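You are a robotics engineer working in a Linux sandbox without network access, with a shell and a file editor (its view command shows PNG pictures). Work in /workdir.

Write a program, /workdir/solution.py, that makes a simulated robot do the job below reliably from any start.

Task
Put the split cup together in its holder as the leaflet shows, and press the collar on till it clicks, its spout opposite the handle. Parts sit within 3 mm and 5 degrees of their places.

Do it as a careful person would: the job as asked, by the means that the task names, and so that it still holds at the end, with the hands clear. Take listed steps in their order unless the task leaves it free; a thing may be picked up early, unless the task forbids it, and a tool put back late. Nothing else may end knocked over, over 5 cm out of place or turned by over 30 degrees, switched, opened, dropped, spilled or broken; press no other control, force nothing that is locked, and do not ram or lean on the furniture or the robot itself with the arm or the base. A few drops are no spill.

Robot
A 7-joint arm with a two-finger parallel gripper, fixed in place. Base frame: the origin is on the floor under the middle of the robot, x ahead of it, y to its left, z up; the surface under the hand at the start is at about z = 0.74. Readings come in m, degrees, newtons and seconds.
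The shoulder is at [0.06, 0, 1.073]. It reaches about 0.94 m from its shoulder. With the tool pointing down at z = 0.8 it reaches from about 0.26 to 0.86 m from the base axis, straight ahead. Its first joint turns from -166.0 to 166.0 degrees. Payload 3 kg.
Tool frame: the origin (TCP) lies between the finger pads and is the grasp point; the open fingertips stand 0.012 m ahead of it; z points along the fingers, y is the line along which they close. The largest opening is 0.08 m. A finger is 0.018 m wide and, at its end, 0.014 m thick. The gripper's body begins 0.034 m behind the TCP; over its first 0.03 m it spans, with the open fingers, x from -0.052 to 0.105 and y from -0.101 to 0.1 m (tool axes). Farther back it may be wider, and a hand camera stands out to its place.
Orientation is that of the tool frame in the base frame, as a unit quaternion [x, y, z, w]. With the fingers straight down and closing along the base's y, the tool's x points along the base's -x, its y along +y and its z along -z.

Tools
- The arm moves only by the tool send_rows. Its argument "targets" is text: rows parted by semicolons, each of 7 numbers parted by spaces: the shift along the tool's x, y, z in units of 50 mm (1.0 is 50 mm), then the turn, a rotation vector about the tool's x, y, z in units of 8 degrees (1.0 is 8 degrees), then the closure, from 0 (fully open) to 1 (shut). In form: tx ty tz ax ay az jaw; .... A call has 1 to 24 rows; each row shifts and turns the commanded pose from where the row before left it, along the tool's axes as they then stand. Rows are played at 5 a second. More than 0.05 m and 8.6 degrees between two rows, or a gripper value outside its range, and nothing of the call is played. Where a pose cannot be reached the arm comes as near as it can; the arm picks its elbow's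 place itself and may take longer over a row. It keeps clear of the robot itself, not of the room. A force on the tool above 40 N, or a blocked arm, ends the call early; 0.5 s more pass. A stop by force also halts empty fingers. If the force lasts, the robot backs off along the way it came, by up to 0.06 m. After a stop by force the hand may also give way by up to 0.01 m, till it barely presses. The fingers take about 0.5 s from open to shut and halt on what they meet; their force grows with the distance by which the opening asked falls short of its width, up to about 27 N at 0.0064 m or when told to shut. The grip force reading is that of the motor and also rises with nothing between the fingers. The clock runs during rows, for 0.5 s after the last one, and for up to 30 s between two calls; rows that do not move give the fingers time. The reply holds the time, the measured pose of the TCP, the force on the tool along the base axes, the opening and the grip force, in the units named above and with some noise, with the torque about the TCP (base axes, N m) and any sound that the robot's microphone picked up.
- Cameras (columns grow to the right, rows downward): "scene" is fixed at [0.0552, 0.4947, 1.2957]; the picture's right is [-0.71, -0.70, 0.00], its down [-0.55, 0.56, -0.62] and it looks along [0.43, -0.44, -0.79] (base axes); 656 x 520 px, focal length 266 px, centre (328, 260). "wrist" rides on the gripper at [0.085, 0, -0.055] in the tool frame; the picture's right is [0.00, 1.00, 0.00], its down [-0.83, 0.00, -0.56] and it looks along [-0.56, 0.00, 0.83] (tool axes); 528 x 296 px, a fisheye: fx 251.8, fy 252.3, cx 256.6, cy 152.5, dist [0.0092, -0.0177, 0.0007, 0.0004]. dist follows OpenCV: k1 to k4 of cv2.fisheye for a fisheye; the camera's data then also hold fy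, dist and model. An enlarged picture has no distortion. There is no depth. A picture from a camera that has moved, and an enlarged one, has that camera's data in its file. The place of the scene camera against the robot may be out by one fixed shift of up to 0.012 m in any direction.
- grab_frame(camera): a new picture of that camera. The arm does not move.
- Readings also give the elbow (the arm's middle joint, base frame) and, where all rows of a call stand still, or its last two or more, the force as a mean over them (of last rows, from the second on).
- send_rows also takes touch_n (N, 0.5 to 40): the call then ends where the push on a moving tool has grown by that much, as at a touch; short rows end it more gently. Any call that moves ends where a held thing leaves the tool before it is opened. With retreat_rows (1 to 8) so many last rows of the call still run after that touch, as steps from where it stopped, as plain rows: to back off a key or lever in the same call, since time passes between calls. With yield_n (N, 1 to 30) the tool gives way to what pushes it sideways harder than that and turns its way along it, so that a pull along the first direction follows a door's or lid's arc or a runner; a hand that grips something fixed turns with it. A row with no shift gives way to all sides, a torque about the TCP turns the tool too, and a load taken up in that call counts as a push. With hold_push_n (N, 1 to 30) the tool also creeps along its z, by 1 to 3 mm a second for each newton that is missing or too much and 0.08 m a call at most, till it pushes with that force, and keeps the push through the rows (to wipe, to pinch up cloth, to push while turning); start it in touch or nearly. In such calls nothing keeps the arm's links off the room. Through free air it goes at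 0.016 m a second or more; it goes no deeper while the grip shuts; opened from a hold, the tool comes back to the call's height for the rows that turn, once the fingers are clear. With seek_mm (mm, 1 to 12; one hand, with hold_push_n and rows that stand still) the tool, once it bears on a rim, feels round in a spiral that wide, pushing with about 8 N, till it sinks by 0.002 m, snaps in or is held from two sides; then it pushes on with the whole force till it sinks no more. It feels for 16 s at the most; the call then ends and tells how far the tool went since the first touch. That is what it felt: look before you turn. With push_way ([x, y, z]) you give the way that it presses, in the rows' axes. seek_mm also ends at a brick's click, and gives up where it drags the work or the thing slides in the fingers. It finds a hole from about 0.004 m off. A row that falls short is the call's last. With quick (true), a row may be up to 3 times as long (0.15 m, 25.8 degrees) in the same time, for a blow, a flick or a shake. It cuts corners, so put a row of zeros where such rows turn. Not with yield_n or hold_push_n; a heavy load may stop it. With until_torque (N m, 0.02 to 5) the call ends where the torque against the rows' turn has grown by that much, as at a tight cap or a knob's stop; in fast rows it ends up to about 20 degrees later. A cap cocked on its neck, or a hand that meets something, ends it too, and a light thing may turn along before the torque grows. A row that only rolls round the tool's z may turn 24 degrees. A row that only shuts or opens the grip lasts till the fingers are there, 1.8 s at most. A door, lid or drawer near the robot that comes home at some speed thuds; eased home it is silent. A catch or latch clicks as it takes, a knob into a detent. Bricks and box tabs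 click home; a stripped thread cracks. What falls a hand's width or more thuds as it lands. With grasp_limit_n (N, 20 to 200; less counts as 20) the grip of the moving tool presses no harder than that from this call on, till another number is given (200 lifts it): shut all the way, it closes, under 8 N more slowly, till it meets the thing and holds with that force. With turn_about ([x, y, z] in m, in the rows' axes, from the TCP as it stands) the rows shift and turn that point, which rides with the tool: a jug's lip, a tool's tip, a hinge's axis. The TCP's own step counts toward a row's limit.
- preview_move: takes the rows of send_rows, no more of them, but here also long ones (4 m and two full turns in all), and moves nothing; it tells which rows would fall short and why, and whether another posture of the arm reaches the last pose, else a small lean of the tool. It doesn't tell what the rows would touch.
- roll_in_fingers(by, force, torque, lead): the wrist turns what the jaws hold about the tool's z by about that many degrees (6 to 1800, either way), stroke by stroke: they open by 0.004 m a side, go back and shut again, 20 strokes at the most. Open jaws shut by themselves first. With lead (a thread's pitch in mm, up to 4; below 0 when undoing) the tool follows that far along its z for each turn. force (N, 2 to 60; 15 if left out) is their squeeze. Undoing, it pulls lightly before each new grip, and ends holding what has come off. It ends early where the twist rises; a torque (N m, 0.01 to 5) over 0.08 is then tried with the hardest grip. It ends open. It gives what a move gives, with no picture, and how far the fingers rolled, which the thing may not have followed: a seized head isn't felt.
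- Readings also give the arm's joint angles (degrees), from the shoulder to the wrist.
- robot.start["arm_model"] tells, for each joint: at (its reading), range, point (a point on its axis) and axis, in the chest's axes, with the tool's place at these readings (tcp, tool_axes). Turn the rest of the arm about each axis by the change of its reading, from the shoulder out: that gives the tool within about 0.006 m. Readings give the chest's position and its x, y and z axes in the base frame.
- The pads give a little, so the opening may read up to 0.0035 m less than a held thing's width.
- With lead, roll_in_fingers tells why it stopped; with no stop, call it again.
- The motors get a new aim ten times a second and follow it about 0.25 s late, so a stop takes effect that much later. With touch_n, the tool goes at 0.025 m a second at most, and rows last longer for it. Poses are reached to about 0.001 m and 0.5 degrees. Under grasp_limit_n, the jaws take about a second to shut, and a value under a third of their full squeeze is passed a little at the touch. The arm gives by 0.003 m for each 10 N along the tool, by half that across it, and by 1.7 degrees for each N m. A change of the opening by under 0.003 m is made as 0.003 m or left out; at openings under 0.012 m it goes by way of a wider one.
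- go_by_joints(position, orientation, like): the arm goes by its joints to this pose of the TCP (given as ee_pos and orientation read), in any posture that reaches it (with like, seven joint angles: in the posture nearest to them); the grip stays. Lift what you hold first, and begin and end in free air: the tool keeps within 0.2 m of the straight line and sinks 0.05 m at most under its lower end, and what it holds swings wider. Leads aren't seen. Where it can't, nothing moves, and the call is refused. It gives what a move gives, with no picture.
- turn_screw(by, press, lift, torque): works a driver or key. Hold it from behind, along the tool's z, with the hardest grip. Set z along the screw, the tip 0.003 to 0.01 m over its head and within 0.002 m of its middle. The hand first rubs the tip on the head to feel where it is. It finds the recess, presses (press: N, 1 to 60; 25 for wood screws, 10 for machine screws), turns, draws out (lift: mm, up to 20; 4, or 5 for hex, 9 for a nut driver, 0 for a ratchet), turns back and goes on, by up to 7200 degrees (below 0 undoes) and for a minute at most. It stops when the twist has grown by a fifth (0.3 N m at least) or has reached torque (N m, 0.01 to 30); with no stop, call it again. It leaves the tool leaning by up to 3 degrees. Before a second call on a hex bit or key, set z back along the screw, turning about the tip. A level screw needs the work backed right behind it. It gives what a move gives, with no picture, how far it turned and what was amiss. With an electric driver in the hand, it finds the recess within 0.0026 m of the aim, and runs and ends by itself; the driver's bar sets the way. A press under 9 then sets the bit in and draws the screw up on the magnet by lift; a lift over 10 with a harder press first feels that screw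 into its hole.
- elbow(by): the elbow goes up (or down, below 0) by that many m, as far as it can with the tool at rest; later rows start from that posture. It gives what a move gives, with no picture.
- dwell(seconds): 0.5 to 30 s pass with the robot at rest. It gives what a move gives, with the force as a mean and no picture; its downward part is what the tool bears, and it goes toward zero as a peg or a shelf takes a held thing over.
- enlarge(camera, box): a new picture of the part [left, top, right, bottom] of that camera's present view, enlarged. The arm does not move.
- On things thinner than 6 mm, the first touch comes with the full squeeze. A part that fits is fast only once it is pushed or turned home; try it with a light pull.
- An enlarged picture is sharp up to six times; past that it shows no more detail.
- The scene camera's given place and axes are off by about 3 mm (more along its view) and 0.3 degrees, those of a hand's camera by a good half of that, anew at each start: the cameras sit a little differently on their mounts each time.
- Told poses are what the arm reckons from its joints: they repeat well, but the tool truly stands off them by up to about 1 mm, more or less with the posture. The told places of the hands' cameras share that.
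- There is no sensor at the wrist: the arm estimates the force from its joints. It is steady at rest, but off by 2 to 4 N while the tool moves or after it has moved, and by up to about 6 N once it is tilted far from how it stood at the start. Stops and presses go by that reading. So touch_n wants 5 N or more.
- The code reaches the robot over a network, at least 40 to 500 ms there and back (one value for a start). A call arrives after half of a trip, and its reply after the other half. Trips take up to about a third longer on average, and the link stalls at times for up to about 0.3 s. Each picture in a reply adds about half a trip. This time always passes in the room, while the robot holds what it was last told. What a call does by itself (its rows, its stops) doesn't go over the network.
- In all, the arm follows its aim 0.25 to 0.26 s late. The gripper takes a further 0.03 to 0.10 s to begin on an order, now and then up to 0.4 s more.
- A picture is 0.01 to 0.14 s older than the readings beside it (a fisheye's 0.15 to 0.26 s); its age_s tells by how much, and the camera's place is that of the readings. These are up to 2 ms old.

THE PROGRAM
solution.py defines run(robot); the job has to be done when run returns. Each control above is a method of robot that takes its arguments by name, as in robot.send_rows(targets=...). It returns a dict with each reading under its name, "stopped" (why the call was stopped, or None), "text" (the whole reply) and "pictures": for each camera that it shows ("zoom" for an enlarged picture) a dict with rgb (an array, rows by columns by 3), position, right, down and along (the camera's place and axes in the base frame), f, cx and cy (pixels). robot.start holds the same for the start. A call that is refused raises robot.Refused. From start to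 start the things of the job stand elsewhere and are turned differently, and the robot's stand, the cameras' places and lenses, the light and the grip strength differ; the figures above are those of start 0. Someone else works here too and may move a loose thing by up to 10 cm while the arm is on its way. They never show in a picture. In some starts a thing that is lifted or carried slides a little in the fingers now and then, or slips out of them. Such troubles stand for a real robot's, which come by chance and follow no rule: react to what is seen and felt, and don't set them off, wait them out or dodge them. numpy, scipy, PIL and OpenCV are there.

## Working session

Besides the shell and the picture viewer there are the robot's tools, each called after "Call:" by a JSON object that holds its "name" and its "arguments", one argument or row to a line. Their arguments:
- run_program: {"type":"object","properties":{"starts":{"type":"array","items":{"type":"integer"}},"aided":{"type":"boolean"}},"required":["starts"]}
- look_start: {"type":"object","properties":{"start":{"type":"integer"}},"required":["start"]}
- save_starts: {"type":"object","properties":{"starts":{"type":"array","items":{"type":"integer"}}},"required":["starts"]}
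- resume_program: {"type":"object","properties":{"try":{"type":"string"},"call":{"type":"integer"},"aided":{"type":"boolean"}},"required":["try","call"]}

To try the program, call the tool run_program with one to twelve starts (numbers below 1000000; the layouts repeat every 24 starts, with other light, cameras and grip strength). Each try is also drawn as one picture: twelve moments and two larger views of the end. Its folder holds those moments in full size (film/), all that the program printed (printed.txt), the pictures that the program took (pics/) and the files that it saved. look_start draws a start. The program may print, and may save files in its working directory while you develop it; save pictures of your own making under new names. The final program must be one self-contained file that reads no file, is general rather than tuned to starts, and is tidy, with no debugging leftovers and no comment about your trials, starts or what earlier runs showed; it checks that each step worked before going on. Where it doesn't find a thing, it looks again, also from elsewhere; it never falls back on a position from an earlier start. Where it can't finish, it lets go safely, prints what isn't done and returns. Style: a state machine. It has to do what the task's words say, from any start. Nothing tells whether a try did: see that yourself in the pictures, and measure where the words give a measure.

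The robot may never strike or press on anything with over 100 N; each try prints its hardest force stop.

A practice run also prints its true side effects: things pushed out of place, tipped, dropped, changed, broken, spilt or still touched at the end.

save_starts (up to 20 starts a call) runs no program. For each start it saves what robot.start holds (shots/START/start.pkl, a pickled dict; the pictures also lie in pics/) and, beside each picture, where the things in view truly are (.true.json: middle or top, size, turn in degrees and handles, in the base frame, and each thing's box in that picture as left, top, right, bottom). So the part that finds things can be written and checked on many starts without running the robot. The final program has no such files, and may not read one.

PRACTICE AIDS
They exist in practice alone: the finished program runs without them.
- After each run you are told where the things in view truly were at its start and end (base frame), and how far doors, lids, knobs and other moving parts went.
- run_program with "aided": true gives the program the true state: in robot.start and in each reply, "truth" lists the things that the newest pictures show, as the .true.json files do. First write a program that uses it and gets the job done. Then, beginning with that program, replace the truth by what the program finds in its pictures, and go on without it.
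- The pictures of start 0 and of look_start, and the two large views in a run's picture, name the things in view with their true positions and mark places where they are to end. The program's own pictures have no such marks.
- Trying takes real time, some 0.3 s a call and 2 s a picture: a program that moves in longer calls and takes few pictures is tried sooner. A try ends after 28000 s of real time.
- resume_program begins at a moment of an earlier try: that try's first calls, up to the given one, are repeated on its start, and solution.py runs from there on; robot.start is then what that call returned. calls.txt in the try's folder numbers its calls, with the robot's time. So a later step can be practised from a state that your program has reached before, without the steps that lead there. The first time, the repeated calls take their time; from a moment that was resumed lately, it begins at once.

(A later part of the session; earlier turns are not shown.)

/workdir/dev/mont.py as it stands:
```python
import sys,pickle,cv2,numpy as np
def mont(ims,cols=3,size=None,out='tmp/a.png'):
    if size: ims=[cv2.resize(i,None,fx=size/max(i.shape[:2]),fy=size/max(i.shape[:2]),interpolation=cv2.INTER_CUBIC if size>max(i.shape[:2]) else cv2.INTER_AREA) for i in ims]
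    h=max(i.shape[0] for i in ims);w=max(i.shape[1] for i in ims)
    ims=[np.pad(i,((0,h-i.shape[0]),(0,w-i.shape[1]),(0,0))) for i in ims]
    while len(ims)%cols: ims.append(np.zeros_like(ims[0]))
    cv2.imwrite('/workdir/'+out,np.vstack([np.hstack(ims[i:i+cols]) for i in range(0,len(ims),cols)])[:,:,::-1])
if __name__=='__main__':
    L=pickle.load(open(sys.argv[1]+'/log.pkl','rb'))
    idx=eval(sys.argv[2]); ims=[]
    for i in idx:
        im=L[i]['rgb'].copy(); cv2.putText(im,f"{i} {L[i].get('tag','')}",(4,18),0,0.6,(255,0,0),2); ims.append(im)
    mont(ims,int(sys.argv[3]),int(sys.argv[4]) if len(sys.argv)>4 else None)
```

```bash
cd /workdir; cat src/f_job.py
```

```text
# ---------------------------------------------------------------- choosing and measuring a hold

CARRY_GAP = 35 * MM
TOUCH_N = 10
LEAST_SUPPORT = 0.45
GRIP_ERRORS = [np.array([x, 0, 0]) * MM for x in (-7, -3, 3, 7)]
SLIDES = [np.array([0, 0, z]) * MM for z in (2, 8, 14, 20, 26)]


def hand_boxes(opening):
    """Boxes around the fingers, their links, the gripper's body and the camera, by two corners in the tool's frame."""
    gap = opening / 2 / MM
    return np.array([((-10, -gap - 15, -99), (10, gap + 15, 12)), ((-10, -gap - 32, -99), (10, gap + 32, -12)),
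                     ((-52, -101, -99), (35, 101, -34)), ((35, -25, -99), (105, 25, -34))]) * MM


def clearance(tool, opening, points):
    """How far the hand stays from points; below 0 it meets them."""
    local = place(inverse(tool), points)
    return min(np.maximum(low - local, local - high).max(1).min() for low, high in hand_boxes(opening))


def above_table(tool, opening):
    """How far the hand's lowest corner stays above the table."""
    return tool[2, 3] + (hand_boxes(opening) * tool[2, :3]).min(1).sum(1).min() - TABLE_Z


def strain(tool):
    """What speaks against a pose of the tool for the arm's sake."""
    return awkwardness(tool) / 5 + max(0.01 - spare_reach(tool), 0) * 100 - spare_reach(tool)


# ---------------------------------------------------------------- the job

class Job:
    """The state machine. Each state is a method that does one step, checks it and returns the next state."""
    MOST_VISITS = 16
    LOOKOUTS = [(0, 0), (0, 0.17), (0, -0.17), (-0.15, 0), (0, 0.33), (0, -0.33)]
    # Azimuth, distance from the shoulder's axis, height and yaw: off the mast, over the shoulder and to the front.
    WAY_ROUND_MAST = [(130, 0.53, 1.1, 20), (150, 0.5, 1.2, 90), (170, 0.42, 1.28, 130), (175, 0.25, 1.32, 140),
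                      (175, 0.08, 1.32, 130), (60, 0.15, 1.32, 80), (70, 0.45, 1.1, 70)]
    NUDGES = [(0, 0), (0, 0), (1, 0), (-1, 0), (0, 1), (0, -1), (2, 1), (-2, -1), (2, -1), (-2, 1), (0, 2), (0, -2)]

    def __init__(self, robot):
        self.arm = Arm(robot)
        self.todo, self.done = parts_in_order(), []
        self.hints = self.places_to_look(robot.start)
        self.cup = self.overview = self.sighting = self.plan = self.hold = None
        self.postponed = []
        self.turn_to_next()

    def turn_to_next(self):
        self.home = False       # whether the part has been felt or heard to reach its seat
        self.visits, self.failed_grips, self.false_sightings = Counter(), [], []

    @property
    def part(self):
        return self.todo[0]

    def run(self):
        state = self.get_ready
        while state:
            self.visits[state] += 1
            try:
                state = state() if self.visits[state] <= self.MOST_VISITS else self.give_up()
            except (Mishap, self.arm.robot.Refused):
                state = self.recover

    # -------- the cup

    @staticmethod
    def places_to_look(start):
        """Where the first pictures show the cup, then places all round the robot's front."""
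        spots = [spot_cup(View(picture, white_of(picture))) for picture in start["pictures"].values()]
        ahead = azimuth(np.array(start["ee_pos"]))
        arc = [SHOULDER + 0.62 * heading(np.clip(ahead + by, -105, 105)) for by in (0, 35, -35, 70, -70)]
        return [spot for spot in spots if spot is not None] + arc

    def overlook(self, spot, beyond=0.0, left=0.0):
        """Takes the camera high above a spot of the table, or a little off it."""
        spot = spot + beyond * heading(azimuth(spot)) + left * heading(azimuth(spot) + 90)
        self.arm.travel(at_height(downward(spot - 0.14 * heading(azimuth(spot)), azimuth(spot)), TABLE_Z + 0.28))

    def view_cup(self, yaw, back=0.0):
        """A close picture of the cup and of the place of its handle, looking along a yaw."""
        middle = self.cup[:3, 3]
        self.arm.travel(downward(middle + 0.085 * UP - 0.02 * heading(azimuth(middle)) - back * heading(yaw), yaw))
        solids = [*CUP_BODY, place(Handle.seat, np.vstack(HANDLE_SHAPE))] if back else CUP_BODY
        return self.arm.look(solids, self.cup, 0.022)

    def get_ready(self):
        """Frees the arm if it begins behind the mast of its stand."""
        def station(side, distance, z, yaw):
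            return at_height(downward(SHOULDER + distance * heading(side), yaw), z)

        if abs(azimuth(self.arm.tool[:3, 3])) < 90 or self.arm.can_go(station(40, 0.45, 1.05, 40)):
            return self.survey
        for waypoint in self.WAY_ROUND_MAST:
            with suppress(Mishap):
                self.arm.go(station(*waypoint))
        return self.get_ready

    def survey(self):
        if not self.hints:
            return self.give_up
        self.overlook(self.hints.pop(0))
        self.arm.unwind()
        spot = spot_cup(self.arm.look())
        if spot is not None:
            self.overlook(spot)
            self.arm.white = white_of(self.arm.picture())
            spot = spot_cup(self.arm.look())
        if spot is None:
            return self.survey
        self.cup = pose(spot)
        return self.gauge

    def gauge(self):
        """Measures the rim from three sides, which gives the cup's place and the camera's in the hand."""
        arm, views, turns, rims = self.arm, [], [], []
        for by in (0, -90, 90):
            views.append(self.view_cup(azimuth(self.cup[:3, 3]) + by))
            rim, support = fit_rim(views[-1], fit_rim(views[-1], self.cup, 14, 3)[0], 4, 3)
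            if support < 0.6:
                return self.survey
            self.cup = at_height(pose(rim[:3, 3]), RIM_Z)
            turns.append(arm.tool[:3, :3])
            rims.append(rim[:3, 3] - RIM_Z * UP)
        unknowns = np.vstack([np.c_[np.eye(3)[:, :2], -rotation] for rotation in turns])
        x, y, *offset = np.linalg.lstsq(unknowns, np.concatenate(rims), rcond=None)[0]
        if length(unknowns @ [x, y, *offset] - np.concatenate(rims)) > 3 * MM:
            return self.survey
        arm.mount = arm.mount + offset
        for view, rotation in zip(views, turns):
            view.origin = view.origin + rotation @ offset
        self.cup = pose((x, y, RIM_Z), turn(z=spot_slot(views, (x, y, RIM_Z))))
        return self.inspect

    def remeasure_cup(self, view):
        """The cup has a little play in its holder. Keeps what is known of it where it doesn't show well."""
        rim, support = fit_rim(view, self.cup, 2, 0.3)
        if support > 0.7:
            self.cup = pose((*rim[:2, 3], RIM_Z), self.cup[:3, :3])

    def inspect(self):
        """Looks into the cup and turns to the first part that isn't in its seat."""
        view = self.view_cup(bearing(-self.cup[:3, 0]), back=0.025)
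        if Collar().seating(view, self.cup) == MISSING:
            self.remeasure_cup(view)
            bare = Handle().seating(view, self.cup) == MISSING
            turned, support = fit_slot(view if bare else view.without(HANDLE_SHAPE, self.cup @ Handle.seat), self.cup, 5)
            self.cup = turned if support > 0.65 else self.cup
        while self.todo:
            seating = self.part.seating(view, self.cup)
            if seating == MISSING:
                self.home = False
                return self.find
            if seating == ENTERED and not self.home:
                if isinstance(self.part, Collar):
                    return self.press
                return self.search if self.visits[self.push_home] % 3 == 2 else self.push_home
            self.done.append(self.todo.pop(0))
            self.turn_to_next()
        return self.finish

    # -------- taking a part

    def apart(self, view):
        """A view without the one other part that has the colour of the handle or of the collar."""
        if isinstance(self.part, Collar):
            return view.without(HANDLE_SHAPE, self.cup @ Handle.seat)
        collar = Collar().sight(view) if isinstance(self.part, Handle) else None
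        return view.without(COLLAR_SHAPE, collar.pose) if collar and collar.score > 0.6 else view

    def sight_part(self, view, expected=None):
        return self.part.sight(self.apart(view).without(CUP_BODY, self.cup), expected)

    def find(self):
        if self.part.astray:
            return self.search
        for beyond, left in self.LOOKOUTS:
            self.overlook(self.cup[:3, 3], beyond, left)
            view = self.arm.look()
            for false in self.false_sightings[:-1]:
                view = view.without(false.rest.shape, false.pose)
            self.sighting = self.sight_part(view)
            if self.sighting and self.sighting.score > 0.4:
                return self.approach
        self.false_sightings = []
        return self.search if self.visits[self.search] < 2 else self.give_up

    def obstacles(self):
        """Points on what stands in the hand's way: the cup, its holder and the parts fitted so far."""
        side = np.linspace(-68, 68, 15)
        holder = [(x, y, -50) for x in side for y in side if np.hypot(x, y) > 53]
        fitted = [place(part.seat, np.linspace(solid[0], solid[-1], 8) if isinstance(part, Divider) else solid)
                  for part in self.done for solid in ([part.top] if isinstance(part, Divider) else part.shape)]
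        return place(self.cup, np.vstack([*CUP_RIM, *SLOT_BLOCK, np.array(holder) * MM, *fitted]))

    def drawbacks(self, plan):
        """What speaks against a plan, want of room aside."""
        take, put = plan.stand @ plan.grip.pose, plan.goal @ plan.grip.pose
        failures = sum(length(change_between(take, tool)) < 6 for tool in self.failed_grips)
        return strain(take) + strain(put) + plan.grip.drawback + 2 * failures + length(change_between(take, self.arm.tool)) / 300

    def best_plan(self, stand, grips):
        """The plan for fitting the part that the arm reaches, at both its ends, with the most room for the hand."""
        part, obstacles = self.part, self.obstacles()

        def cost(plan):
            return self.drawbacks(plan) + 400 * max(0.012 - clearance(plan.tool, plan.grip.opening, obstacles), 0)

        return min((Plan(spun(stand, yaw), grip, self.cup @ part.seat) for grip in grips for yaw in part.alike), key=cost)

    def approach(self):
        """Hovers over the part and looks closely, till it is where the hand expects it."""
        arm, part, last = self.arm, self.part, self.sighting
        self.plan = first = self.best_plan(last.pose, part.grips)
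        arm.opening = first.grip.opening
        arm.travel(first.hover)
        self.sighting = self.sight_part(arm.look(part.shape, last.pose, 0.025), last.middle)
        if not self.sighting or self.sighting.score < 0.55:
            part.astray = len(self.false_sightings) == 2
            self.false_sightings.append(last)
            self.failed_grips.append(first.tool)
            return self.find
        self.plan = self.best_plan(self.sighting.pose, part.grips)
        miss = change_between(first.hover, self.plan.hover)
        return self.approach if length(miss[:3]) > 12 or length(miss[3:]) > 12 else self.grasp

    def holding(self):
        return -3 * MM < self.arm.width - self.plan.grip.width < 1.3 * MM and self.arm.width > 0.8 * MM

    def let_go(self):
        """Opens the fingers and draws them back."""
        self.hold = None
        self.arm.set_opening(self.plan.grip.opening)
        self.arm.go(advanced(self.arm.aim, -0.03))
        self.arm.rise(HOVER_Z)

    def grasp(self):
        arm, tool = self.arm, self.plan.tool
        arm.opening = self.plan.grip.opening
        arm.go(advanced(tool, min(tool[2, 3] - HOVER_Z + 0.01, -0.03)))
        arm.go(tool, step=0.005, touch=TOUCH_N)
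        return self.pinch if arm.tool[2, 3] < tool[2, 3] + 2.5 * MM else self.back_off

    def close_on_part(self):
        """Shuts the fingers. Tells whether they hold the part."""
        self.hold = self.plan.grip.squeezed(inverse(self.arm.tool) @ self.plan.stand)
        self.arm.set_opening(0)
        return self.holding()

    def pinch(self):
        """Shuts the fingers, and makes sure that they hold the part as planned."""
        part = self.part
        if not self.close_on_part() or self.measure_hold(part.grip_spread, part.grip_spread, GRIP_ERRORS) < 0.25:
            return self.back_off
        self.hold = self.plan.grip.squeezed(self.hold)
        part.astray = True
        return self.lift

    def back_off(self):
        self.failed_grips.append(self.plan.tool)
        self.let_go()
        return self.find

    def measure_hold(self, spread, wider_spread, shifts):
        """Measures the part in the fingers, where it may be off by one of the shifts. Tells how well it showed."""
        arm, part = self.arm, self.part
        corners = np.vstack(part.shape)
        view = arm.look([corners, corners - 0.025 * UP], arm.tool @ self.hold, 0.006)
        found, support = fit([view], part.held_shape, part.colour, arm.tool @ self.hold, spread, 2.5)
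        guesses = [arm.tool @ shifted(self.hold, shift) for shift in shifts]
        elsewhere = best_fit(view, part.held_shape, part.colour, guesses, wider_spread)
        if elsewhere[1] > support + 0.08:
            found, support = elsewhere
        if support > LEAST_SUPPORT:
            self.hold = part.settled(inverse(arm.tool) @ found, self.plan.grip)
        return support

    def measure_slide(self):
        return self.measure_hold(self.part.held_spread, self.part.slid_spread, SLIDES) > LEAST_SUPPORT

    def carry_height(self):
        """The tool's height at which the held part is clear of the cup and of the other parts."""
        lowest = place(self.arm.tool @ self.hold, np.vstack(self.part.shape))[:, 2].min()
        return self.arm.tool[2, 3] + RIM_Z + CARRY_GAP - lowest

    def lift(self):
        self.arm.go(advanced(self.arm.aim, -0.025), step=0.008)
        self.arm.rise(self.carry_height())
        self.measure_slide()
        if not self.holding():
            return self.recover
        return self.align if self.part.overlap(self.hold) > self.part.least_overlap else self.put_back

    def put_down(self, where):
        """Lowers the held part till it rests at a pose, and lets go."""
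        tool = within_reach(where @ inverse(self.hold), where[:3, 3])
        self.arm.rise(self.carry_height())
        self.arm.go(at_height(tool, max(self.carry_height(), tool[2, 3] + 0.03)))
        self.arm.go(shifted(tool, 0.03 * UP), step=0.01, touch=TOUCH_N)
        self.arm.go(shifted(tool, -1 * MM * UP), step=0.004, touch=TOUCH_N, pressing=True)
        self.let_go()

    def put_back(self):
        """Sets a part that is badly held down where it stood, to take it anew."""
        self.put_down(self.plan.stand)
        self.part.astray = self.plan.stand[2, 3] > BLOCK_Z
        return self.find

    # -------- a part that has gone astray

    def stray_spots(self, view):
        """Where the part's colour shows, other than on parts that stand as they should; on the cup first."""
        part, view = self.part, self.apart(view)
        for other in self.done:
            view = view.without(other.shape, self.cup @ other.seat) if other.name == part.name else view
        tidy = part.sight(view.without(CUP_BODY, self.cup))
        if tidy and tidy.score > 0.75:
            view = view.without(part.shape, tidy.pose)
        spots = []
        for pixel in patches(view, part.colour, 2 * part.least_area):
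            high = view.on_level(pixel, RIM_Z)
            spots.append(high if length(high - self.cup[:3, 3]) < 0.06 else view.on_level(pixel, BLOCK_Z))
        return sorted(spots, key=lambda spot: length(spot - self.cup[:3, 3]))

    def study(self, spot):
        """The best sighting of the part near a spot, from three sides."""
        views, frame = [], [box((-65, 65), (-65, 65), (-20, 30))]
        for yaw in azimuth(spot) + np.array([-90, 0, 100]):
            self.arm.travel(downward((*(spot - 0.02 * heading(yaw))[:2], RIM_Z + 0.1), yaw))
            views.append(self.apart(self.arm.look(frame, pose(spot))))
        return self.part.sight_anyhow(views, spot)

    def search(self):
        """Looks for a part that doesn't stand as it was laid out."""
        self.visits[self.push_home], studied = 0, []
        for beyond, left in self.LOOKOUTS[:4]:
            self.overlook(self.cup[:3, 3], beyond, left)
            self.overview = self.arm.look()
            for spot in self.stray_spots(self.overview):
                if length(spot - self.cup[:3, 3]) > 0.4 or any(length(spot - other) < 0.035 for other in studied):
                    continue
                studied.append(spot)
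                self.sighting = self.study(spot)
                if self.sighting.score > 0.55 and self.sighting.rest is not self.part.rest:
                    return self.size_up
        self.part.astray = False
        return self.find

    def clutter(self, points):
        """How much of the table under some points isn't bare, the stray part aside."""
        view = self.overview
        free = np.maximum(view.likeness(BARE_WOOD), grown(view.draw(self.part.shape, self.sighting.pose)[0], 3))
        pixels = view.project(points * (1, 1, 0) + TABLE_Z * UP)
        return 1 - (sample(free, pixels) * view.shows(pixels)).mean()

    def hindrance(self, spot):
        """What speaks against a spot of the table for taking a part up there."""
        around = spot + [far * heading(way) for far in (0.02, 0.045, 0.06, 0.075) for way in range(0, 360, 15)]
        return (self.clutter(around) + 30 * max(0.03 - spare_reach(downward(spot, 0)), 0)
                + 10 * max(0.17 - length((spot - self.cup[:3, 3])[:2]), 0) + 5 * max(0.4 - length((spot - SHOULDER)[:2]), 0))

    def size_up(self):
        """Chooses how to get at a stray part."""
        part, obstacles = self.part, self.obstacles()
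        dividers_left = sum(isinstance(other, Divider) for other in self.todo)
        if dividers_left > 1 and self.sighting.middle[2] < BLOCK_Z + 0.01 and part not in self.postponed:
            # It lies so low that the dividers which still stand in the block are in the hand's way.
            self.postponed.append(part)
            self.todo.insert(dividers_left - 1, self.todo.pop(0))
            self.turn_to_next()
            return self.find

        def room(plan):
            return min(min(clearance(tool, plan.grip.opening, obstacles), above_table(tool, plan.grip.opening))
                       for tool in (plan.stand @ plan.grip.pose, shifted(plan.goal @ plan.grip.pose, 3 * MM * UP)))

        def cost(plan):
            tilt = angle_between((plan.stand @ plan.grip.pose)[:3, 2], -UP)
            return self.drawbacks(plan) + tilt / 20 + 1500 * max(-2 * MM - room(plan), 0)

        spots = [self.cup[:3, 3] + far * heading(way) - 0.05 * UP for far in (0.18, 0.23) for way in range(0, 360, 10)]
        self.plan = min(part.rescues(self.sighting.pose, self.cup, min(spots, key=self.hindrance)), key=cost)
        hemmed_in = room(self.plan) < -3.5 * MM or len(self.failed_grips) > (2 if self.plan.grip.width < 0.01 else 0)
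        return self.drag if hemmed_in and isinstance(part, Divider) else self.salvage

    def drag(self):
        """Presses on a divider that lies propped or hemmed in, and draws it out onto bare table."""
        arm, middle, obstacles = self.arm, self.sighting.middle, self.obstacles()
        half = self.part.size / 2 * MM
        face = place(self.sighting.pose, [(x, 0, z) for x in np.linspace(-half, half, 11) for z in np.linspace(0, 0.058, 7)])

        def way_cost(by):
            return self.hindrance(middle + by) + length(by) * (0.5 + 50 * self.clutter(face + np.linspace(0, by, 12)[:, None]))

        def tool_cost(tool):
            way = [shifted(tool, by * share) for share in (0, 0.25, 0.5, 1)]
            return (max(strain(step) + 400 * max(0.01 - clearance(step, 0, obstacles), 0) for step in way)
                    + 40 * length(tool[:3, 3] - middle) + 60 * tool[2, 3] + angle_between(tool[:3, 2], -UP) / 20)

        by = min((far * heading(way) for way in range(0, 360, 10) for far in np.arange(0.04, 0.2, 0.02)), key=way_cost)
        tool = min((advanced(downward(tip, yaw) @ pose(rotation=turn(y=lean)), -FINGERTIP)
                    for tip in middle + 0.5 * (face[::4] - middle) for yaw in range(0, 360, 20) for lean in (0, 12)), key=tool_cost)
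        arm.opening = 0
        arm.travel(at_height(tool, RIM_Z + 0.08))
        arm.go(at_height(tool, face[:, 2].max() + 0.02))
        arm.go(at_height(tool, TABLE_Z + FINGERTIP), step=0.005, touch=7, pressing=True)
        arm.draw_along(by, push=7)
        arm.rise(HOVER_Z)
        self.failed_grips = []
        return self.search

    def salvage(self):
        """Grips a stray part as it lies."""
        arm, tool = self.arm, self.plan.tool
        arm.opening = self.plan.grip.opening
        arm.travel(at_height(advanced(tool, -0.04), RIM_Z + 0.1))
        arm.go(advanced(tool, -0.04), step=0.01, touch=TOUCH_N)
        if arm.go(tool, step=0.004, touch=TOUCH_N):
            arm.go(advanced(arm.aim, -0.5 * MM))
        if (tool[:3, 3] - arm.tool[:3, 3]) @ tool[:3, 2] > 4.5 * MM or not self.close_on_part():
            return self.back_off
        arm.go(advanced(arm.aim, -0.03), step=0.006)
        return self.set_down

    def set_down(self):
        self.put_down(self.plan.goal)
        self.failed_grips = []
        return self.scoop if self.plan.goal[2, 3] > RIM_Z - 0.01 and self.plan.grip.width > 0.05 else self.search

    def scoop(self):
        """Takes the divider by the edge that juts out over the cup, stands it on the rim and grips it squarely."""
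        arm, part, flat = self.arm, self.part, self.plan.goal
        raised = shifted(flat @ pose(rotation=turn(x=-52)), 6 * MM * UP)
        self.plan = self.best_plan(raised, [replace(part.grips[1], opening=40 * MM)])
        edge = part.height * UP
        under = shifted(self.plan.tool, place(flat, edge) - place(raised, edge) + 16 * MM * raised[:3, 1])
        arm.opening = self.plan.grip.opening
        arm.rise(RIM_Z + 0.07)
        arm.go(advanced(under, -0.07))
        if arm.go(under, step=0.004, touch=TOUCH_N):
            return self.back_off
        arm.set_opening(30 * MM)
        arm.opening = 0
        arm.go(self.plan.tool, step=0.003, pressing=True)
        return self.stand_up if self.holding() else self.back_off

    def stand_up(self):
        """Stands the divider on the cup's rim and grips it anew, so that it sits squarely in the fingers."""
        arm, raised = self.arm, self.plan.stand
        outward = heading(bearing(raised[:3, 2]))
        upright = pose(self.cup[:3, 3] + 43 * MM * outward, turn(z=bearing(raised[:3, 0])))
        arm.go(shifted(upright @ self.plan.grip.pose, 0.025 * UP), step=0.006)
        arm.lift_elbow()
        arm.go(shifted(arm.aim, -0.04 * UP), step=0.003, touch=6, pressing=True)
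        self.plan = Plan(upright, self.part.grips[0], self.plan.goal)
        arm.set_opening(self.plan.grip.opening)
        arm.go(self.plan.tool, step=0.004, touch=TOUCH_N)
        return self.pinch

    # -------- fitting it

    def entry(self):
        """The tool's pose at which the held part just enters, the point that does, and how far to go on."""
        part, jams = self.part, self.visits[self.insert] - 1
        nudge = np.array(self.NUDGES[jams % len(self.NUDGES)] if jams > 0 else (0, 0)) * 0.7 * MM
        entry = self.cup @ shifted(part.seat, np.r_[nudge, part.travel])
        upright, mouth, depth = entry @ inverse(self.hold), place(entry, part.mouth), part.deepest(self.hold)
        if spare_reach(advanced(upright, depth)) < 0.004:
            depth = min(depth, part.least_depth + 5 * MM)
        return within_reach(upright, mouth, depth), mouth, depth

    def align(self):
        """Carries the part over its seat and measures both once more."""
        arm, part = self.arm, self.part
        arm.rise(self.carry_height())
        above = self.entry()[0]
        arm.go(advanced(above, -CARRY_GAP - (RIM_Z - (above @ self.hold)[2, 3])))
        if not (self.measure_slide() and self.holding()):
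            return self.put_back if self.holding() else self.recover
        self.remeasure_cup(arm.look(CUP_RIM, self.cup).without(part.shape, arm.tool @ self.hold))
        return self.insert

    def insert(self):
        """Leads the part in, and lets go only once it has sunk far enough to stay."""
        arm, part = self.arm, self.part
        tool, mouth, depth = self.entry()
        arm.go(advanced(tool, -CARRY_GAP))
        for attempt in range(5):
            if attempt:
                arm.go(advanced(tool, -6 * MM))
            if arm.go(advanced(tool, -2.5 * MM), step=0.004, touch=TOUCH_N):
                break
            miss = (place(arm.tool @ self.hold, part.mouth) - mouth) @ tool[:3, :2]
            if length(miss) < part.play:
                break
        arm.go(advanced(tool, depth), step=0.003, touch=TOUCH_N, pressing=True)
        sunk = (place(arm.tool @ self.hold, part.mouth) - mouth) @ tool[:3, 2]
        if sunk < part.least_depth:
            arm.go(advanced(tool, -0.02), step=0.01)
            return self.align
        self.home = isinstance(part, Handle) and sunk > part.travel - 1.5 * MM
        self.let_go()
        return self.inspect

    def push_home(self):
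        """Pushes a part that stands proud down with shut fingers."""
        arm, seat = self.arm, self.cup @ self.part.seat
        top = place(seat, self.part.height * UP)
        tool = within_reach(downward(top + FINGERTIP * UP, bearing(-seat[:3, 0])), top)
        arm.opening = 0
        arm.travel(shifted(tool, 0.065 * UP))
        arm.go(shifted(tool, -8 * MM * UP), step=0.004, touch=12, pressing=True)
        self.home = isinstance(self.part, Handle) and arm.tool[2, 3] < tool[2, 3] + 2 * MM
        arm.rise(RIM_Z + 0.08)
        return self.inspect

    def press(self):
        """Presses on the collar's ledge, with one finger on either side, a little harder each time till it clicks."""
        arm, ledge = self.arm, place(self.cup @ Collar.seat, 11.5 * MM * UP)
        yaw = azimuth(ledge) + 45 * ((self.visits[self.press] - 1) % 4)
        tool = within_reach(downward(ledge + FINGERTIP * UP, yaw), ledge)
        arm.opening = 71 * MM
        arm.travel(shifted(tool, 0.05 * UP))
        arm.go(shifted(tool, 0.02 * UP))
        arm.go(shifted(tool, -8 * MM * UP), step=0.003, touch=6, pressing=True)
        for stroke in (7, 2, 2, 2, 2):
            if "snap" not in arm.heard:
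                arm.go(shifted(arm.aim, -stroke * MM * UP), step=0.002, pressing=True)
        self.home = "snap" in arm.heard
        arm.rise(RIM_Z + 0.08)
        return self.inspect

    # -------- ends and mishaps

    def recover(self):
        """After a blocked move or a slip: backs off, and finds out how things stand."""
        self.arm.rise(RIM_Z + 0.08)
        if self.hold is not None and self.holding():
            return self.align if np.allclose(self.plan.goal, self.cup @ self.part.seat, atol=0.02) else self.set_down
        self.hold = None
        return self.survey if self.cup is None else self.inspect

    def finish(self):
        self.arm.rise(RIM_Z + 0.15)
        print("Done: the dividers and the handle are in their seats, and the collar has clicked.")

    def give_up(self):
        with suppress(Mishap, self.arm.robot.Refused):
            if self.hold is not None:
                self.put_back()
        with suppress(Mishap, self.arm.robot.Refused):
            self.arm.rise(RIM_Z + 0.15)
        print("Not done:", ", ".join(part.name for part in self.todo))


def run(robot):
    Job(robot).run()
```

```bash
cd /workdir; cat dev/data.py; cat dev/logs.py; cat dev/watch.py; cat tmp/ed.py; ls runs | tail -30
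```

```text
import sys,glob,numpy as np,cv2
sys.path.insert(0,'/workdir/dev')
from logs import load,pic
from mont import mont
ns={}
def lib(*names):
    import types
    m=types.ModuleType('sol'); sys.modules['sol']=m
    exec(compile(''.join(open(f).read() for f in sorted(glob.glob('/workdir/src/*.py')) if not names or f.split('/')[-1][0] in names),'sol','exec'),m.__dict__); return m
RUNS=sorted(glob.glob('/workdir/runs/011_start[23]')+glob.glob('/workdir/runs/012_*')+glob.glob('/workdir/runs/014_*')+glob.glob('/workdir/runs/015_*'),key=lambda r:int(r.split('start')[-1]))
def tpose(S,t):
    n=t['name']; R=S.turn(z=t['yaw']); c=np.array(t['centre'],float)
    if 'cup body' in n: c=c-0.0045*R[:,0]; c[2]=0.808
    elif 'collar' in n: c=c+0.0042*R[:,0]; c[2]-=0.012
    elif 'handle' in n: c[2]-=0.016
    elif 'divider' in n: c[2]-=0.029
    return S.pose(c,R)
def tfind(e,name,near=None):
    L=[t for t in e['truth'] or [] if name in t['name']]
    if near is not None: L.sort(key=lambda t:np.linalg.norm(np.array(t['centre'])-near))
    return L
import pickle
def getview(S,run,e,cal=True):
    off,W=pickle.load(open('/workdir/tmp/cal.pkl','rb'))[run]
    v=S.View(pic(run,e),W,e['p']+e['R']@(off+[.085,0,-.055])); v=v.without(S.finger_shape(e['width']),S.pose(e['p'],e['R'])); return v
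def overlay(S,v,shape,F,colour,k=2,crop=True,text=''):
    im=cv2.resize(np.clip(v.rgb,0,255).astype(np.uint8),None,fx=k,fy=k,interpolation=cv2.INTER_CUBIC)
    p,n=v.outline(shape,F); uv=v.project(S.place(F,p))
    if len(p)==0: return im
    o,c=v.edges(uv,n,colour,4)
    for u,oo,cc in zip(uv,o,c):
        cv2.circle(im,tuple(int(x*16) for x in (u+.5)*k-.5),20,(0,255,0) if cc>.15 and abs(oo)<.75 else (255,255,0) if cc>.15 and abs(oo)<1.5 else (255,0,0),-1,cv2.LINE_AA,4)
    if crop:
        lo=np.maximum(uv.min(0)-20,0).astype(int)*k; hi=(uv.max(0)+20).astype(int)*k; im=im[lo[1]:hi[1],lo[0]:hi[0]].copy()
    cv2.putText(im,text,(4,20),0,.7,(255,0,0),2)
    return im
def rel(S,A,B):
    D=np.linalg.inv(A)@B; return np.r_[D[:3,3]*1000,S.rotation_vector(D[:3,:3])]
np.set_printoptions(precision=2,suppress=True,linewidth=200)
def view2(S,run,e):
    v=S.View(pic(run,e),e['white'],e['p']+e['R']@e['mount']); v=v.without(S.finger_shape(e['width']),S.pose(e['p'],e['R'])); return v
def entries(run,tag): return [e for e in load(run) if e['tag'].startswith(tag)]
import sys,pickle,json,glob,cv2,numpy as np
sys.path.insert(0,'/workdir/dev')
from mont import mont
def pic(run,e):
    f=f"{run}/pics/{e['n']:03d}_{e['cam']}"
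    c=json.load(open(f+'.json'))
    for k in ('position','right','down','along','dist'):
        if k in c: c[k]=np.array(c[k])
    c['rgb']=cv2.imread(f+'.png')[:,:,::-1].copy()
    return c
def load(run):
    L=pickle.load(open(run+'/log.pkl','rb'))
    files=sorted(glob.glob(run+'/pics/*.png'),key=lambda f:int(f.split('/')[-1].split('_')[0]))
    files=[f for f in files if not f.split('/')[-1].startswith('000')]
    if len(files)==len(L):
        for e,f in zip(L,files): e['n']=int(f.split('/')[-1].split('_')[0])
    else: print('count mismatch',run,len(files),len(L))
    return L
if __name__=='__main__':
    ims=[]
    for spec in sys.argv[3:]:
        run,tags=spec.split(':'); L=load(run)
        for tag in tags.split(','):
            k=0
            if '#' in tag: tag,k=tag.split('#'); k=int(k)
            e=[e for e in L if e['tag'].startswith(tag)][k]
            im=pic(run,e)['rgb']; cv2.putText(im,f"{run[-7:]} {e['tag']}",(4,18),0,0.6,(255,0,0),2); ims.append(im)
    mont(ims,int(sys.argv[1]),int(sys.argv[2]))
# practice harness: scene close-ups after each move of some states. WATCH=(states, stop after n pictures)
_go3=Arm.go; _W=[0]
def _snap(self):
    j=_ST['job']; r=self.robot.r; v=View(r.start['pictures']['scene'],np.ones(3)); c=v.project(self.tool[:3,3]*.5+j.cup[:3,3]*.5); h=.12*v.scale(j.cup[:3,3])
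    a=r.enlarge(camera='scene',box=[int(x) for x in (*np.maximum(c-h,0),*np.minimum(c+h,(655,519)))])['pictures']['zoom']['rgb']
    b=r.grab_frame(camera='wrist')['pictures']['wrist']['rgb']
    cv2.imwrite('w%02d.png'%_W[0],np.vstack([cv2.resize(a,(528,528)),b])[:,:,::-1]); _W[0]+=1
    print('   snap',_W[0],_r(self.tool[:3,3]*1000,1),_r(self.tool[:3,2]),_r(self.tool[:3,0]),_ST['rep']['joint angles'],self.width)
    if _W[0]>=WATCH[1]: raise SystemError('enough')
def _go4(self,*a,**k):
    r=_go3(self,*a,**k)
    if _ST['state'].split(' ')[0] in WATCH[0]: _snap(self)
    return r
Arm.go=_go4
def ed(path,*pairs):
    p='/workdir/'+path; s=open(p).read()
    for a,b in zip(pairs[::2],pairs[1::2]):
        assert s.count(a)==1,(path,s.count(a),a[:70]); s=s.replace(a,b)
    open(p,'w').write(s)
def between(path,a,b,new):
    p='/workdir/'+path; s=open(p).read(); assert s.count(a)==1,(path,s.count(a),a); i=s.index(a); j=s.index(b,i+1) if b else len(s)
    open(p,'w').write(s[:i]+new+s[j:])
038_start140
039_start0
039_start11
039_start12
039_start2
039_start3
039_start6
039_start7
039_start9
040_start0
040_start1
040_start12
040_start14
040_start18
040_start2
040_start3
040_start4
040_start5
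040_start6
041_start4
042_start0
042_start1
042_start10
042_start12
042_start13
042_start14
042_start2
042_start4
042_start5
042_start8
```

```bash
cd /workdir; for b in 036 037 038 039 040 041 042; do cat runs/${b}_*/out.txt; done 2>/dev/null | awk '/^approach .*divider/{f=1;next} /^[a-z]/{f=0} f&&/sight/{print $2}' | sort | uniq -c | sort -k2 -V | head -30; for b in 036 037 038 039 040 041 042; do cat runs/${b}_*/out.txt; done | awk '/^approach .*divider/{f=1;next} /^[a-z]/{f=0} f&&/grip/{print int($NF)}' | sort -n | uniq -c
```

```text
    118 t0
     35 t1
     12 t2
     13 t3
      8 t4
     11 t5
      2 t6
      2 t7
      2 t9
      1 t10
      1 t11
      6 t13
      1 t14
      1 t15
      1 t18
      1 t21
      1 t23
      1 t24
      1 t25
      2 t30
      1 t34
      2 t35
      2 t36
      4 t37
      9 t39
      2 t40
      2 t42
      3 t43
      1 t44
      6 t47
    364 0
     28 1
     12 2
     15 3
     18 4
      5 5
      2 6
      3 7
      4 8
      4 9
      3 10
      5 11
      6 12
      6 13
      7 14
      2 15
      6 16
      1 17
      4 18
      4 19
      3 20
      7 21
      1 22
      3 23
      9 24
      1 25
      1 26
      1 28
      1 33
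      8 34
      1 35
      1 36
      4 37
      3 38
      7 39
      4 40
      3 42
      3 43
      2 45
      1 46
      2 51
      1 52
      2 57
      2 99
```

```bash
cd /workdir; cat runs/042_start4/out.txt | head -70; for b in 036 037 038; do cat runs/${b}_*/out.txt; done | awk '/^approach .*divider/{f=1;next} /^[a-z]/{f=0} f&&/grip/{print int($NF)}' | sort -n | uniq -c; diff src_v1/e_parts.py src/e_parts.py | grep -n -i "rest\b\|Rest(" | head -20
```

```text
get_ready long divider #0 t0
survey long divider #1 t0
gauge long divider #7 t8
   cup [205.3, 686.3] 0.0 mount [0.3, -0.7, 0.4]
inspect long divider #14 t22
   cup [205.1, 686.4] 0.14 mount [0.3, -0.7, 0.4]
find long divider #16 t24
   sight t0 [24.0, 784.0, 783.0] 179.0 0.53
approach long divider #18 t28
   sight t0 [24.0, 789.0, 775.0] 1.0 0.81
   grip [0.0, 0.0, 40.0] 180.0 lean 0.0
grasp long divider #20 t32
   touch [-0.3, 0.6, -1.0] [-0.2, -0.1, -0.3]
pinch long divider #22 t39
   hold [0.1, 0.0, -1.0, 0.0, 0.1, 0.0] w 0.0027 sup 0.69 ov 29.0
lift long divider #24 t40
   hold [0.1, -0.0, -1.2, -0.0, 0.1, 0.0] w 0.0027 sup 0.8 ov 28.8
align long divider #27 t43
   OFF DROP long divider 5 24
   hold [0.1, -0.0, -1.2, -0.0, 0.1, 0.0] w 0.0 sup 0.01 ov 28.8
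recover long divider #30 t51
inspect long divider #30 t51
   cup [205.2, 686.2] 0.15 mount [0.3, -0.7, 0.4]
find long divider #32 t52
   sight t89 [105.0, 736.0, 733.0] 86.0 0.96
approach long divider #34 t57
   sight t90 [108.0, 732.0, 740.0] 86.0 0.96
   grip [0.0, 10.0, 29.0] -0.0 lean 0.5
size_up long divider #36 t60
find medium divider #36 t60
   sight t1 [26.0, 660.0, 783.0] 1.0 0.88
approach medium divider #39 t71
   sight t0 [25.0, 662.0, 775.0] 1.0 0.86
   grip [0.0, 0.0, 40.0] 180.0 lean 0.3
grasp medium divider #41 t76
pinch medium divider #43 t83
   hold [-2.0, 0.0, 0.0, 0.0, 0.4, -0.0] w 0.0027 sup 0.88 ov 30.0
lift medium divider #45 t84
   hold [-2.0, -0.0, -0.3, -0.0, 0.4, 0.0] w 0.0027 sup 0.91 ov 29.7
align medium divider #48 t88
   hold [-2.0, 0.0, -0.0, 0.0, 0.4, 0.0] w 0.0027 sup 0.85 ov 29.9
insert medium divider #52 t95
   mouth [0.3, 0.3, 3.1]  [-0.2, -0.2, 0.2]
   mouth [-0.2, 0.3, -25.9]  [0.2, 0.0, 0.2]
inspect medium divider #58 t106
   cup [205.4, 686.3] 0.44 mount [0.3, -0.7, 0.4]
find medium divider #61 t108
   sight t1 [23.0, 722.0, 783.0] 180.0 0.56
approach medium divider #63 t113
   sight t1 [25.0, 721.0, 776.0] 1.0 0.82
   grip [0.0, 0.0, 40.0] 180.0 lean 0.8
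grasp medium divider #65 t118
pinch medium divider #67 t124
   hold [-1.2, 0.0, -0.1, -0.0, -0.2, -0.0] w 0.0027 sup 0.86 ov 29.9
lift medium divider #69 t126
   hold [-1.2, -0.0, -0.0, -0.0, -0.2, 0.0] w 0.0027 sup 0.94 ov 30.0
align medium divider #72 t129
   hold [-1.2, -0.0, -0.1, -0.0, -0.2, 0.0] w 0.0027 sup 0.92 ov 30.0
insert medium divider #76 t137
   mouth [0.4, 0.4, 2.2]  [0.3, -0.0, 0.1]
   mouth [0.4, 0.5, -25.4]  [0.3, -0.0, 0.1]
inspect medium divider #82 t148
   cup [205.4, 686.9] 0.71 mount [0.3, -0.7, 0.4]
find short divider #85 t150
   sight t1 [24.0, 750.0, 783.0] 1.0 0.88
approach short divider #87 t154
   sight t0 [24.0, 752.0, 775.0] 1.0 0.82
   grip [0.0, 0.0, 40.0] 180.0 lean 0.1
grasp short divider #89 t159
pinch short divider #91 t166
    134 0
      2 1
      5 2
      3 3
      5 4
      1 12
46:>     rest: Rest              # as it is laid out
63:<             rough = [s for seed in seeds for rest in self.rests for s in match(view, self.colour, rest, seed)[:3]]
66:>             rough = [sighting for seed in seeds for sighting in match(view, self.colour, self.rest, seed)[:3]]
67:>             return [refined([view], self.colour, self.rest, sighting.pose)
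77:<             closer = [Sighting(replace(rough.rest, shape=shape), spun(rough.pose, yaw) @ pose((x * MM, 0, 0)), 0)
82:>             found = [refined([view], self.colour, rest, guess) for rough in (max(found, key=merit), min(found, key=distance))
83:>                      for rest, guess in self.close_guesses(rough.pose)]
87:>         return [(self.rest, rough)]
91:>         anyhow = replace(self.rest, shape=self.shape, spread=(8, 8, 8, 15, 15, 15))
93:>         def best_of(rest, guesses):
94:>             return max((refined(views, self.colour, rest, guess) for guess in guesses), key=lambda found: found.score)
99:>         tidy = best_of(self.rest, [self.rest.at(found.middle, bearing(found.pose[:3, 0]))])
120:<         self.rests = [Rest("upright", above_block, np.eye(3), TABLE_Z + 22 * MM, range(0, 180, 3),
123:>         self.rest = Rest(above_block, np.eye(3), BLOCK_Z, range(0, 180, 3), (5, 5, 0.1, 1.5, 0.1, 8))
126:>         return [(replace(self.rest, shape=shape), spun(rough, yaw) @ pose((x * MM, 0, 0)))
142:>                 yield Plan(face, grip, Rest(self.shape, tipped, TABLE_Z).at(spot, azimuth(spot)))
160:<     rests = [Rest("upright", shape, np.eye(3), TABLE_Z)]
162:>     rest = Rest(shape, np.eye(3), TABLE_Z)
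176:>             yield Plan(stand, grip, self.rest.at(spot, bearing(stand[:3, 0])))
179:>             yield Plan(stand, Grip(ends, 45.5 * MM, 62 * MM), Rest(self.shape, turn(x=12 * side), TABLE_Z).at(spot, way))
```

```bash
cd /workdir; sed -n 66,110p runs/042_start4/out.txt; sed -n 50,125p src_v1/e_parts.py
```

```text
approach short divider #87 t154
   sight t0 [24.0, 752.0, 775.0] 1.0 0.82
   grip [0.0, 0.0, 40.0] 180.0 lean 0.1
grasp short divider #89 t159
pinch short divider #91 t166
   hold [-1.2, 0.0, 0.2, -0.0, 0.1, 0.0] w 0.0027 sup 0.71 ov 30.2
lift short divider #93 t167
   hold [-1.2, -0.0, -0.1, -0.0, 0.1, 0.0] w 0.0027 sup 0.91 ov 29.9
align short divider #96 t170
   hold [-1.2, 0.0, -0.2, 0.0, 0.1, 0.0] w 0.0027 sup 0.78 ov 29.8
insert short divider #100 t178
   mouth [-0.2, 0.5, 3.0]  [0.2, 0.2, 0.3]
   mouth [0.1, -0.0, -26.6]  [-0.2, 0.0, -0.2]
inspect short divider #106 t189
   cup [205.4, 686.8] 0.83 mount [0.3, -0.7, 0.4]
find short divider #109 t191
   sight t2 [25.0, 685.0, 783.0] 0.0 0.88
approach short divider #111 t196
   sight t5 [26.0, 688.0, 775.0] 1.0 0.83
   grip [0.0, 0.0, 40.0] 180.0 lean 5.1
grasp short divider #113 t200
pinch short divider #115 t207
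   hold [-1.9, -0.0, -0.5, -0.0, -0.0, 0.0] w 0.0027 sup 0.63 ov 29.5
lift short divider #117 t208
   hold [-1.9, 0.0, -0.2, 0.0, -0.0, 0.0] w 0.0027 sup 0.66 ov 29.8
align short divider #120 t212
   hold [-1.9, 0.0, -0.3, 0.0, -0.0, 0.0] w 0.0027 sup 0.65 ov 29.7
insert short divider #124 t219
   mouth [0.4, 1.4, 5.7]  [-0.0, -0.4, 0.3]
   mouth [-0.0, 0.1, 5.7]  [0.2, -0.2, -0.0]
   mouth [0.1, 0.1, 6.1] touch [0.0, 0.1, -0.0]
align short divider #130 t229
   hold [-1.9, 0.0, -0.5, 0.0, -0.0, 0.0] w 0.0027 sup 0.92 ov 29.5
insert short divider #134 t231
   mouth [-0.4, 0.2, 2.1]  [0.0, 0.1, -0.0]
   mouth [-0.4, 0.5, -1.9] touch [0.0, 0.1, -0.0]
align short divider #138 t239
   hold [-1.9, 0.0, -0.5, 0.0, -0.0, 0.0] w 0.0027 sup 0.88 ov 29.5
insert short divider #142 t241
   mouth [0.6, 0.2, 2.2]  [0.2, -0.4, -0.0]
   mouth [1.4, -0.3, -3.8] touch [-0.0, -0.3, -0.0]
align short divider #146 t249
   hold [-1.9, 0.0, -0.5, 0.0, -0.0, 0.0] w 0.0027 sup 0.88 ov 29.5
insert short divider #150 t251
   mouth [-0.4, -0.4, 2.5]  [-0.1, 0.1, 0.1]
        found = best_from(patches(view, self.colour, self.least_area))
        again = [max(found, key=merit).middle] if found else []
        found += best_from(view.project(point) for point in again + ([] if expected is None else [expected]))
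        if found and expected is not None:
            # From close above all of it shows, even what stands in a slot.
            closer = [Sighting(replace(rough.rest, shape=shape), spun(rough.pose, yaw) @ pose((x * MM, 0, 0)), 0)
                      for rough in (max(found, key=merit), min(found, key=distance))
                      for shape in (self.shape, self.held_shape) for yaw in self.alike for x in (0, -6, 6)]
            found = [refined(view, self.colour, sighting) for sighting in closer]
        return max(found, key=merit, default=None)

    def deepest(self, hold):
        """How far the part is led in while it is held."""
        return self.travel + 2 * MM

    def settled(self, hold, grip):
        """A measured hold, put right where the fingers fix it better than a picture does."""
        return hold

    def overlap(self, hold):
        """How far the fingers reach down the part."""
        return self.height - place(inverse(hold), (0, 0, FINGERTIP))[2]

    def seating(self, view, cup):
        """What a picture of the cup tells: the part is missing, has entered, or is plainly in its seat."""
        raise NotImplementedError


class Divider(Part):
    thickness, opening, height, least_overlap = 3 * MM, 12 * MM, 58 * MM, 8 * MM
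    mouth, travel, least_depth, play = np.zeros(3), 58 * MM, 8 * MM, 0.6 * MM
    least_area, alike = 1.2e-4, (0, 180)
    grips = [(downward((0, 0, 40 * MM), 180), 0), (downward((0, 0, 48 * MM), 180), 1)]
    grip_spread, held_spread, slid_spread = (2, 1, .05, 2, .1, 1), (.05, 1, .5, 1, .05, 1), (.05, 1, 5, 1, .05, 1)

    def __init__(self, kind, colour, size, slot):
        self.name, self.colour, self.shape = f"{kind} divider", colour, divider_shape(size)
        self.seat = pose((0, slot * 17 * MM, -58 * MM))
        self.top = box((-size / 2, size / 2), (-1.5, 1.5), (58,))
        self.held_shape = [self.top, box((size / 2,), (-1.5, 1.5), (3, 58))]
        above_block = [box((-size / 2, size / 2), (-1.5, 1.5), (16, 58))]
        self.rests = [Rest("upright", above_block, np.eye(3), TABLE_Z + 22 * MM, range(0, 180, 3),
                           (5, 5, 0.1, 1.5, 0.1, 8))]

    def deepest(self, hold):
        return self.height - self.overlap(hold) - 2 * MM

    def settled(self, hold, grip):
        return squeezed(hold, grip)

    def seating(self, view, cup):
        millimetre = view.scale(cup[:3, 3]) * MM
        for rise in range(0, 50, 2):
            frame = shifted(cup @ self.seat, rise * MM * UP)
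            top, higher = (view.draw([self.top], shifted(frame, by * MM * UP))[0] for by in (0, 4))
            outside = grown(view.draw(self.shape, frame)[0], round(1.5 * millimetre)) == 0
            beside, above = (view.share(self.colour, mask * outside) for mask in (grown(top, round(5 * millimetre)), higher))
            if view.share(self.colour, top) > 0.25 and beside < 0.12 and above < 0.35:
                return ENTERED if rise else SEATED
        return MISSING


class Handle(Part):
    name, colour, least_area = "handle", PURPLE, 3e-4
    shape = held_shape = HANDLE_SHAPE
    rests = [Rest("upright", shape, np.eye(3), TABLE_Z)]
    seat = pose((77.15 * MM, 0, -41.5 * MM))
    thickness, opening, height, least_overlap = 13.6 * MM, 32 * MM, 32 * MM, 7 * MM
    mouth, travel, least_depth, play = np.array([-21.25 * MM, 0, 0]), 33 * MM, 8 * MM, 0.3 * MM
    grips = [(downward((1 * MM, 0, z * MM), yaw), (z - 20) / 10 + (180 - yaw) / 500)
             for z in (20, 28, 36) for yaw in (180, 0)]
    grip_spread, held_spread, slid_spread = (2, .5, .05, 1, .1, 1), (.1, .3, .2, .3, .1, .3), (.5, .5, 5, 1, 1, 1)

    def seating(self, view, cup):
        guesses = [shifted(cup @ self.seat, rise * MM * UP) for rise in (0, 10, 20)]
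        support = best_fit(view, self.shape[2:], self.colour, guesses, (.5, 2, 5, 1, 1, 2))[1]
```

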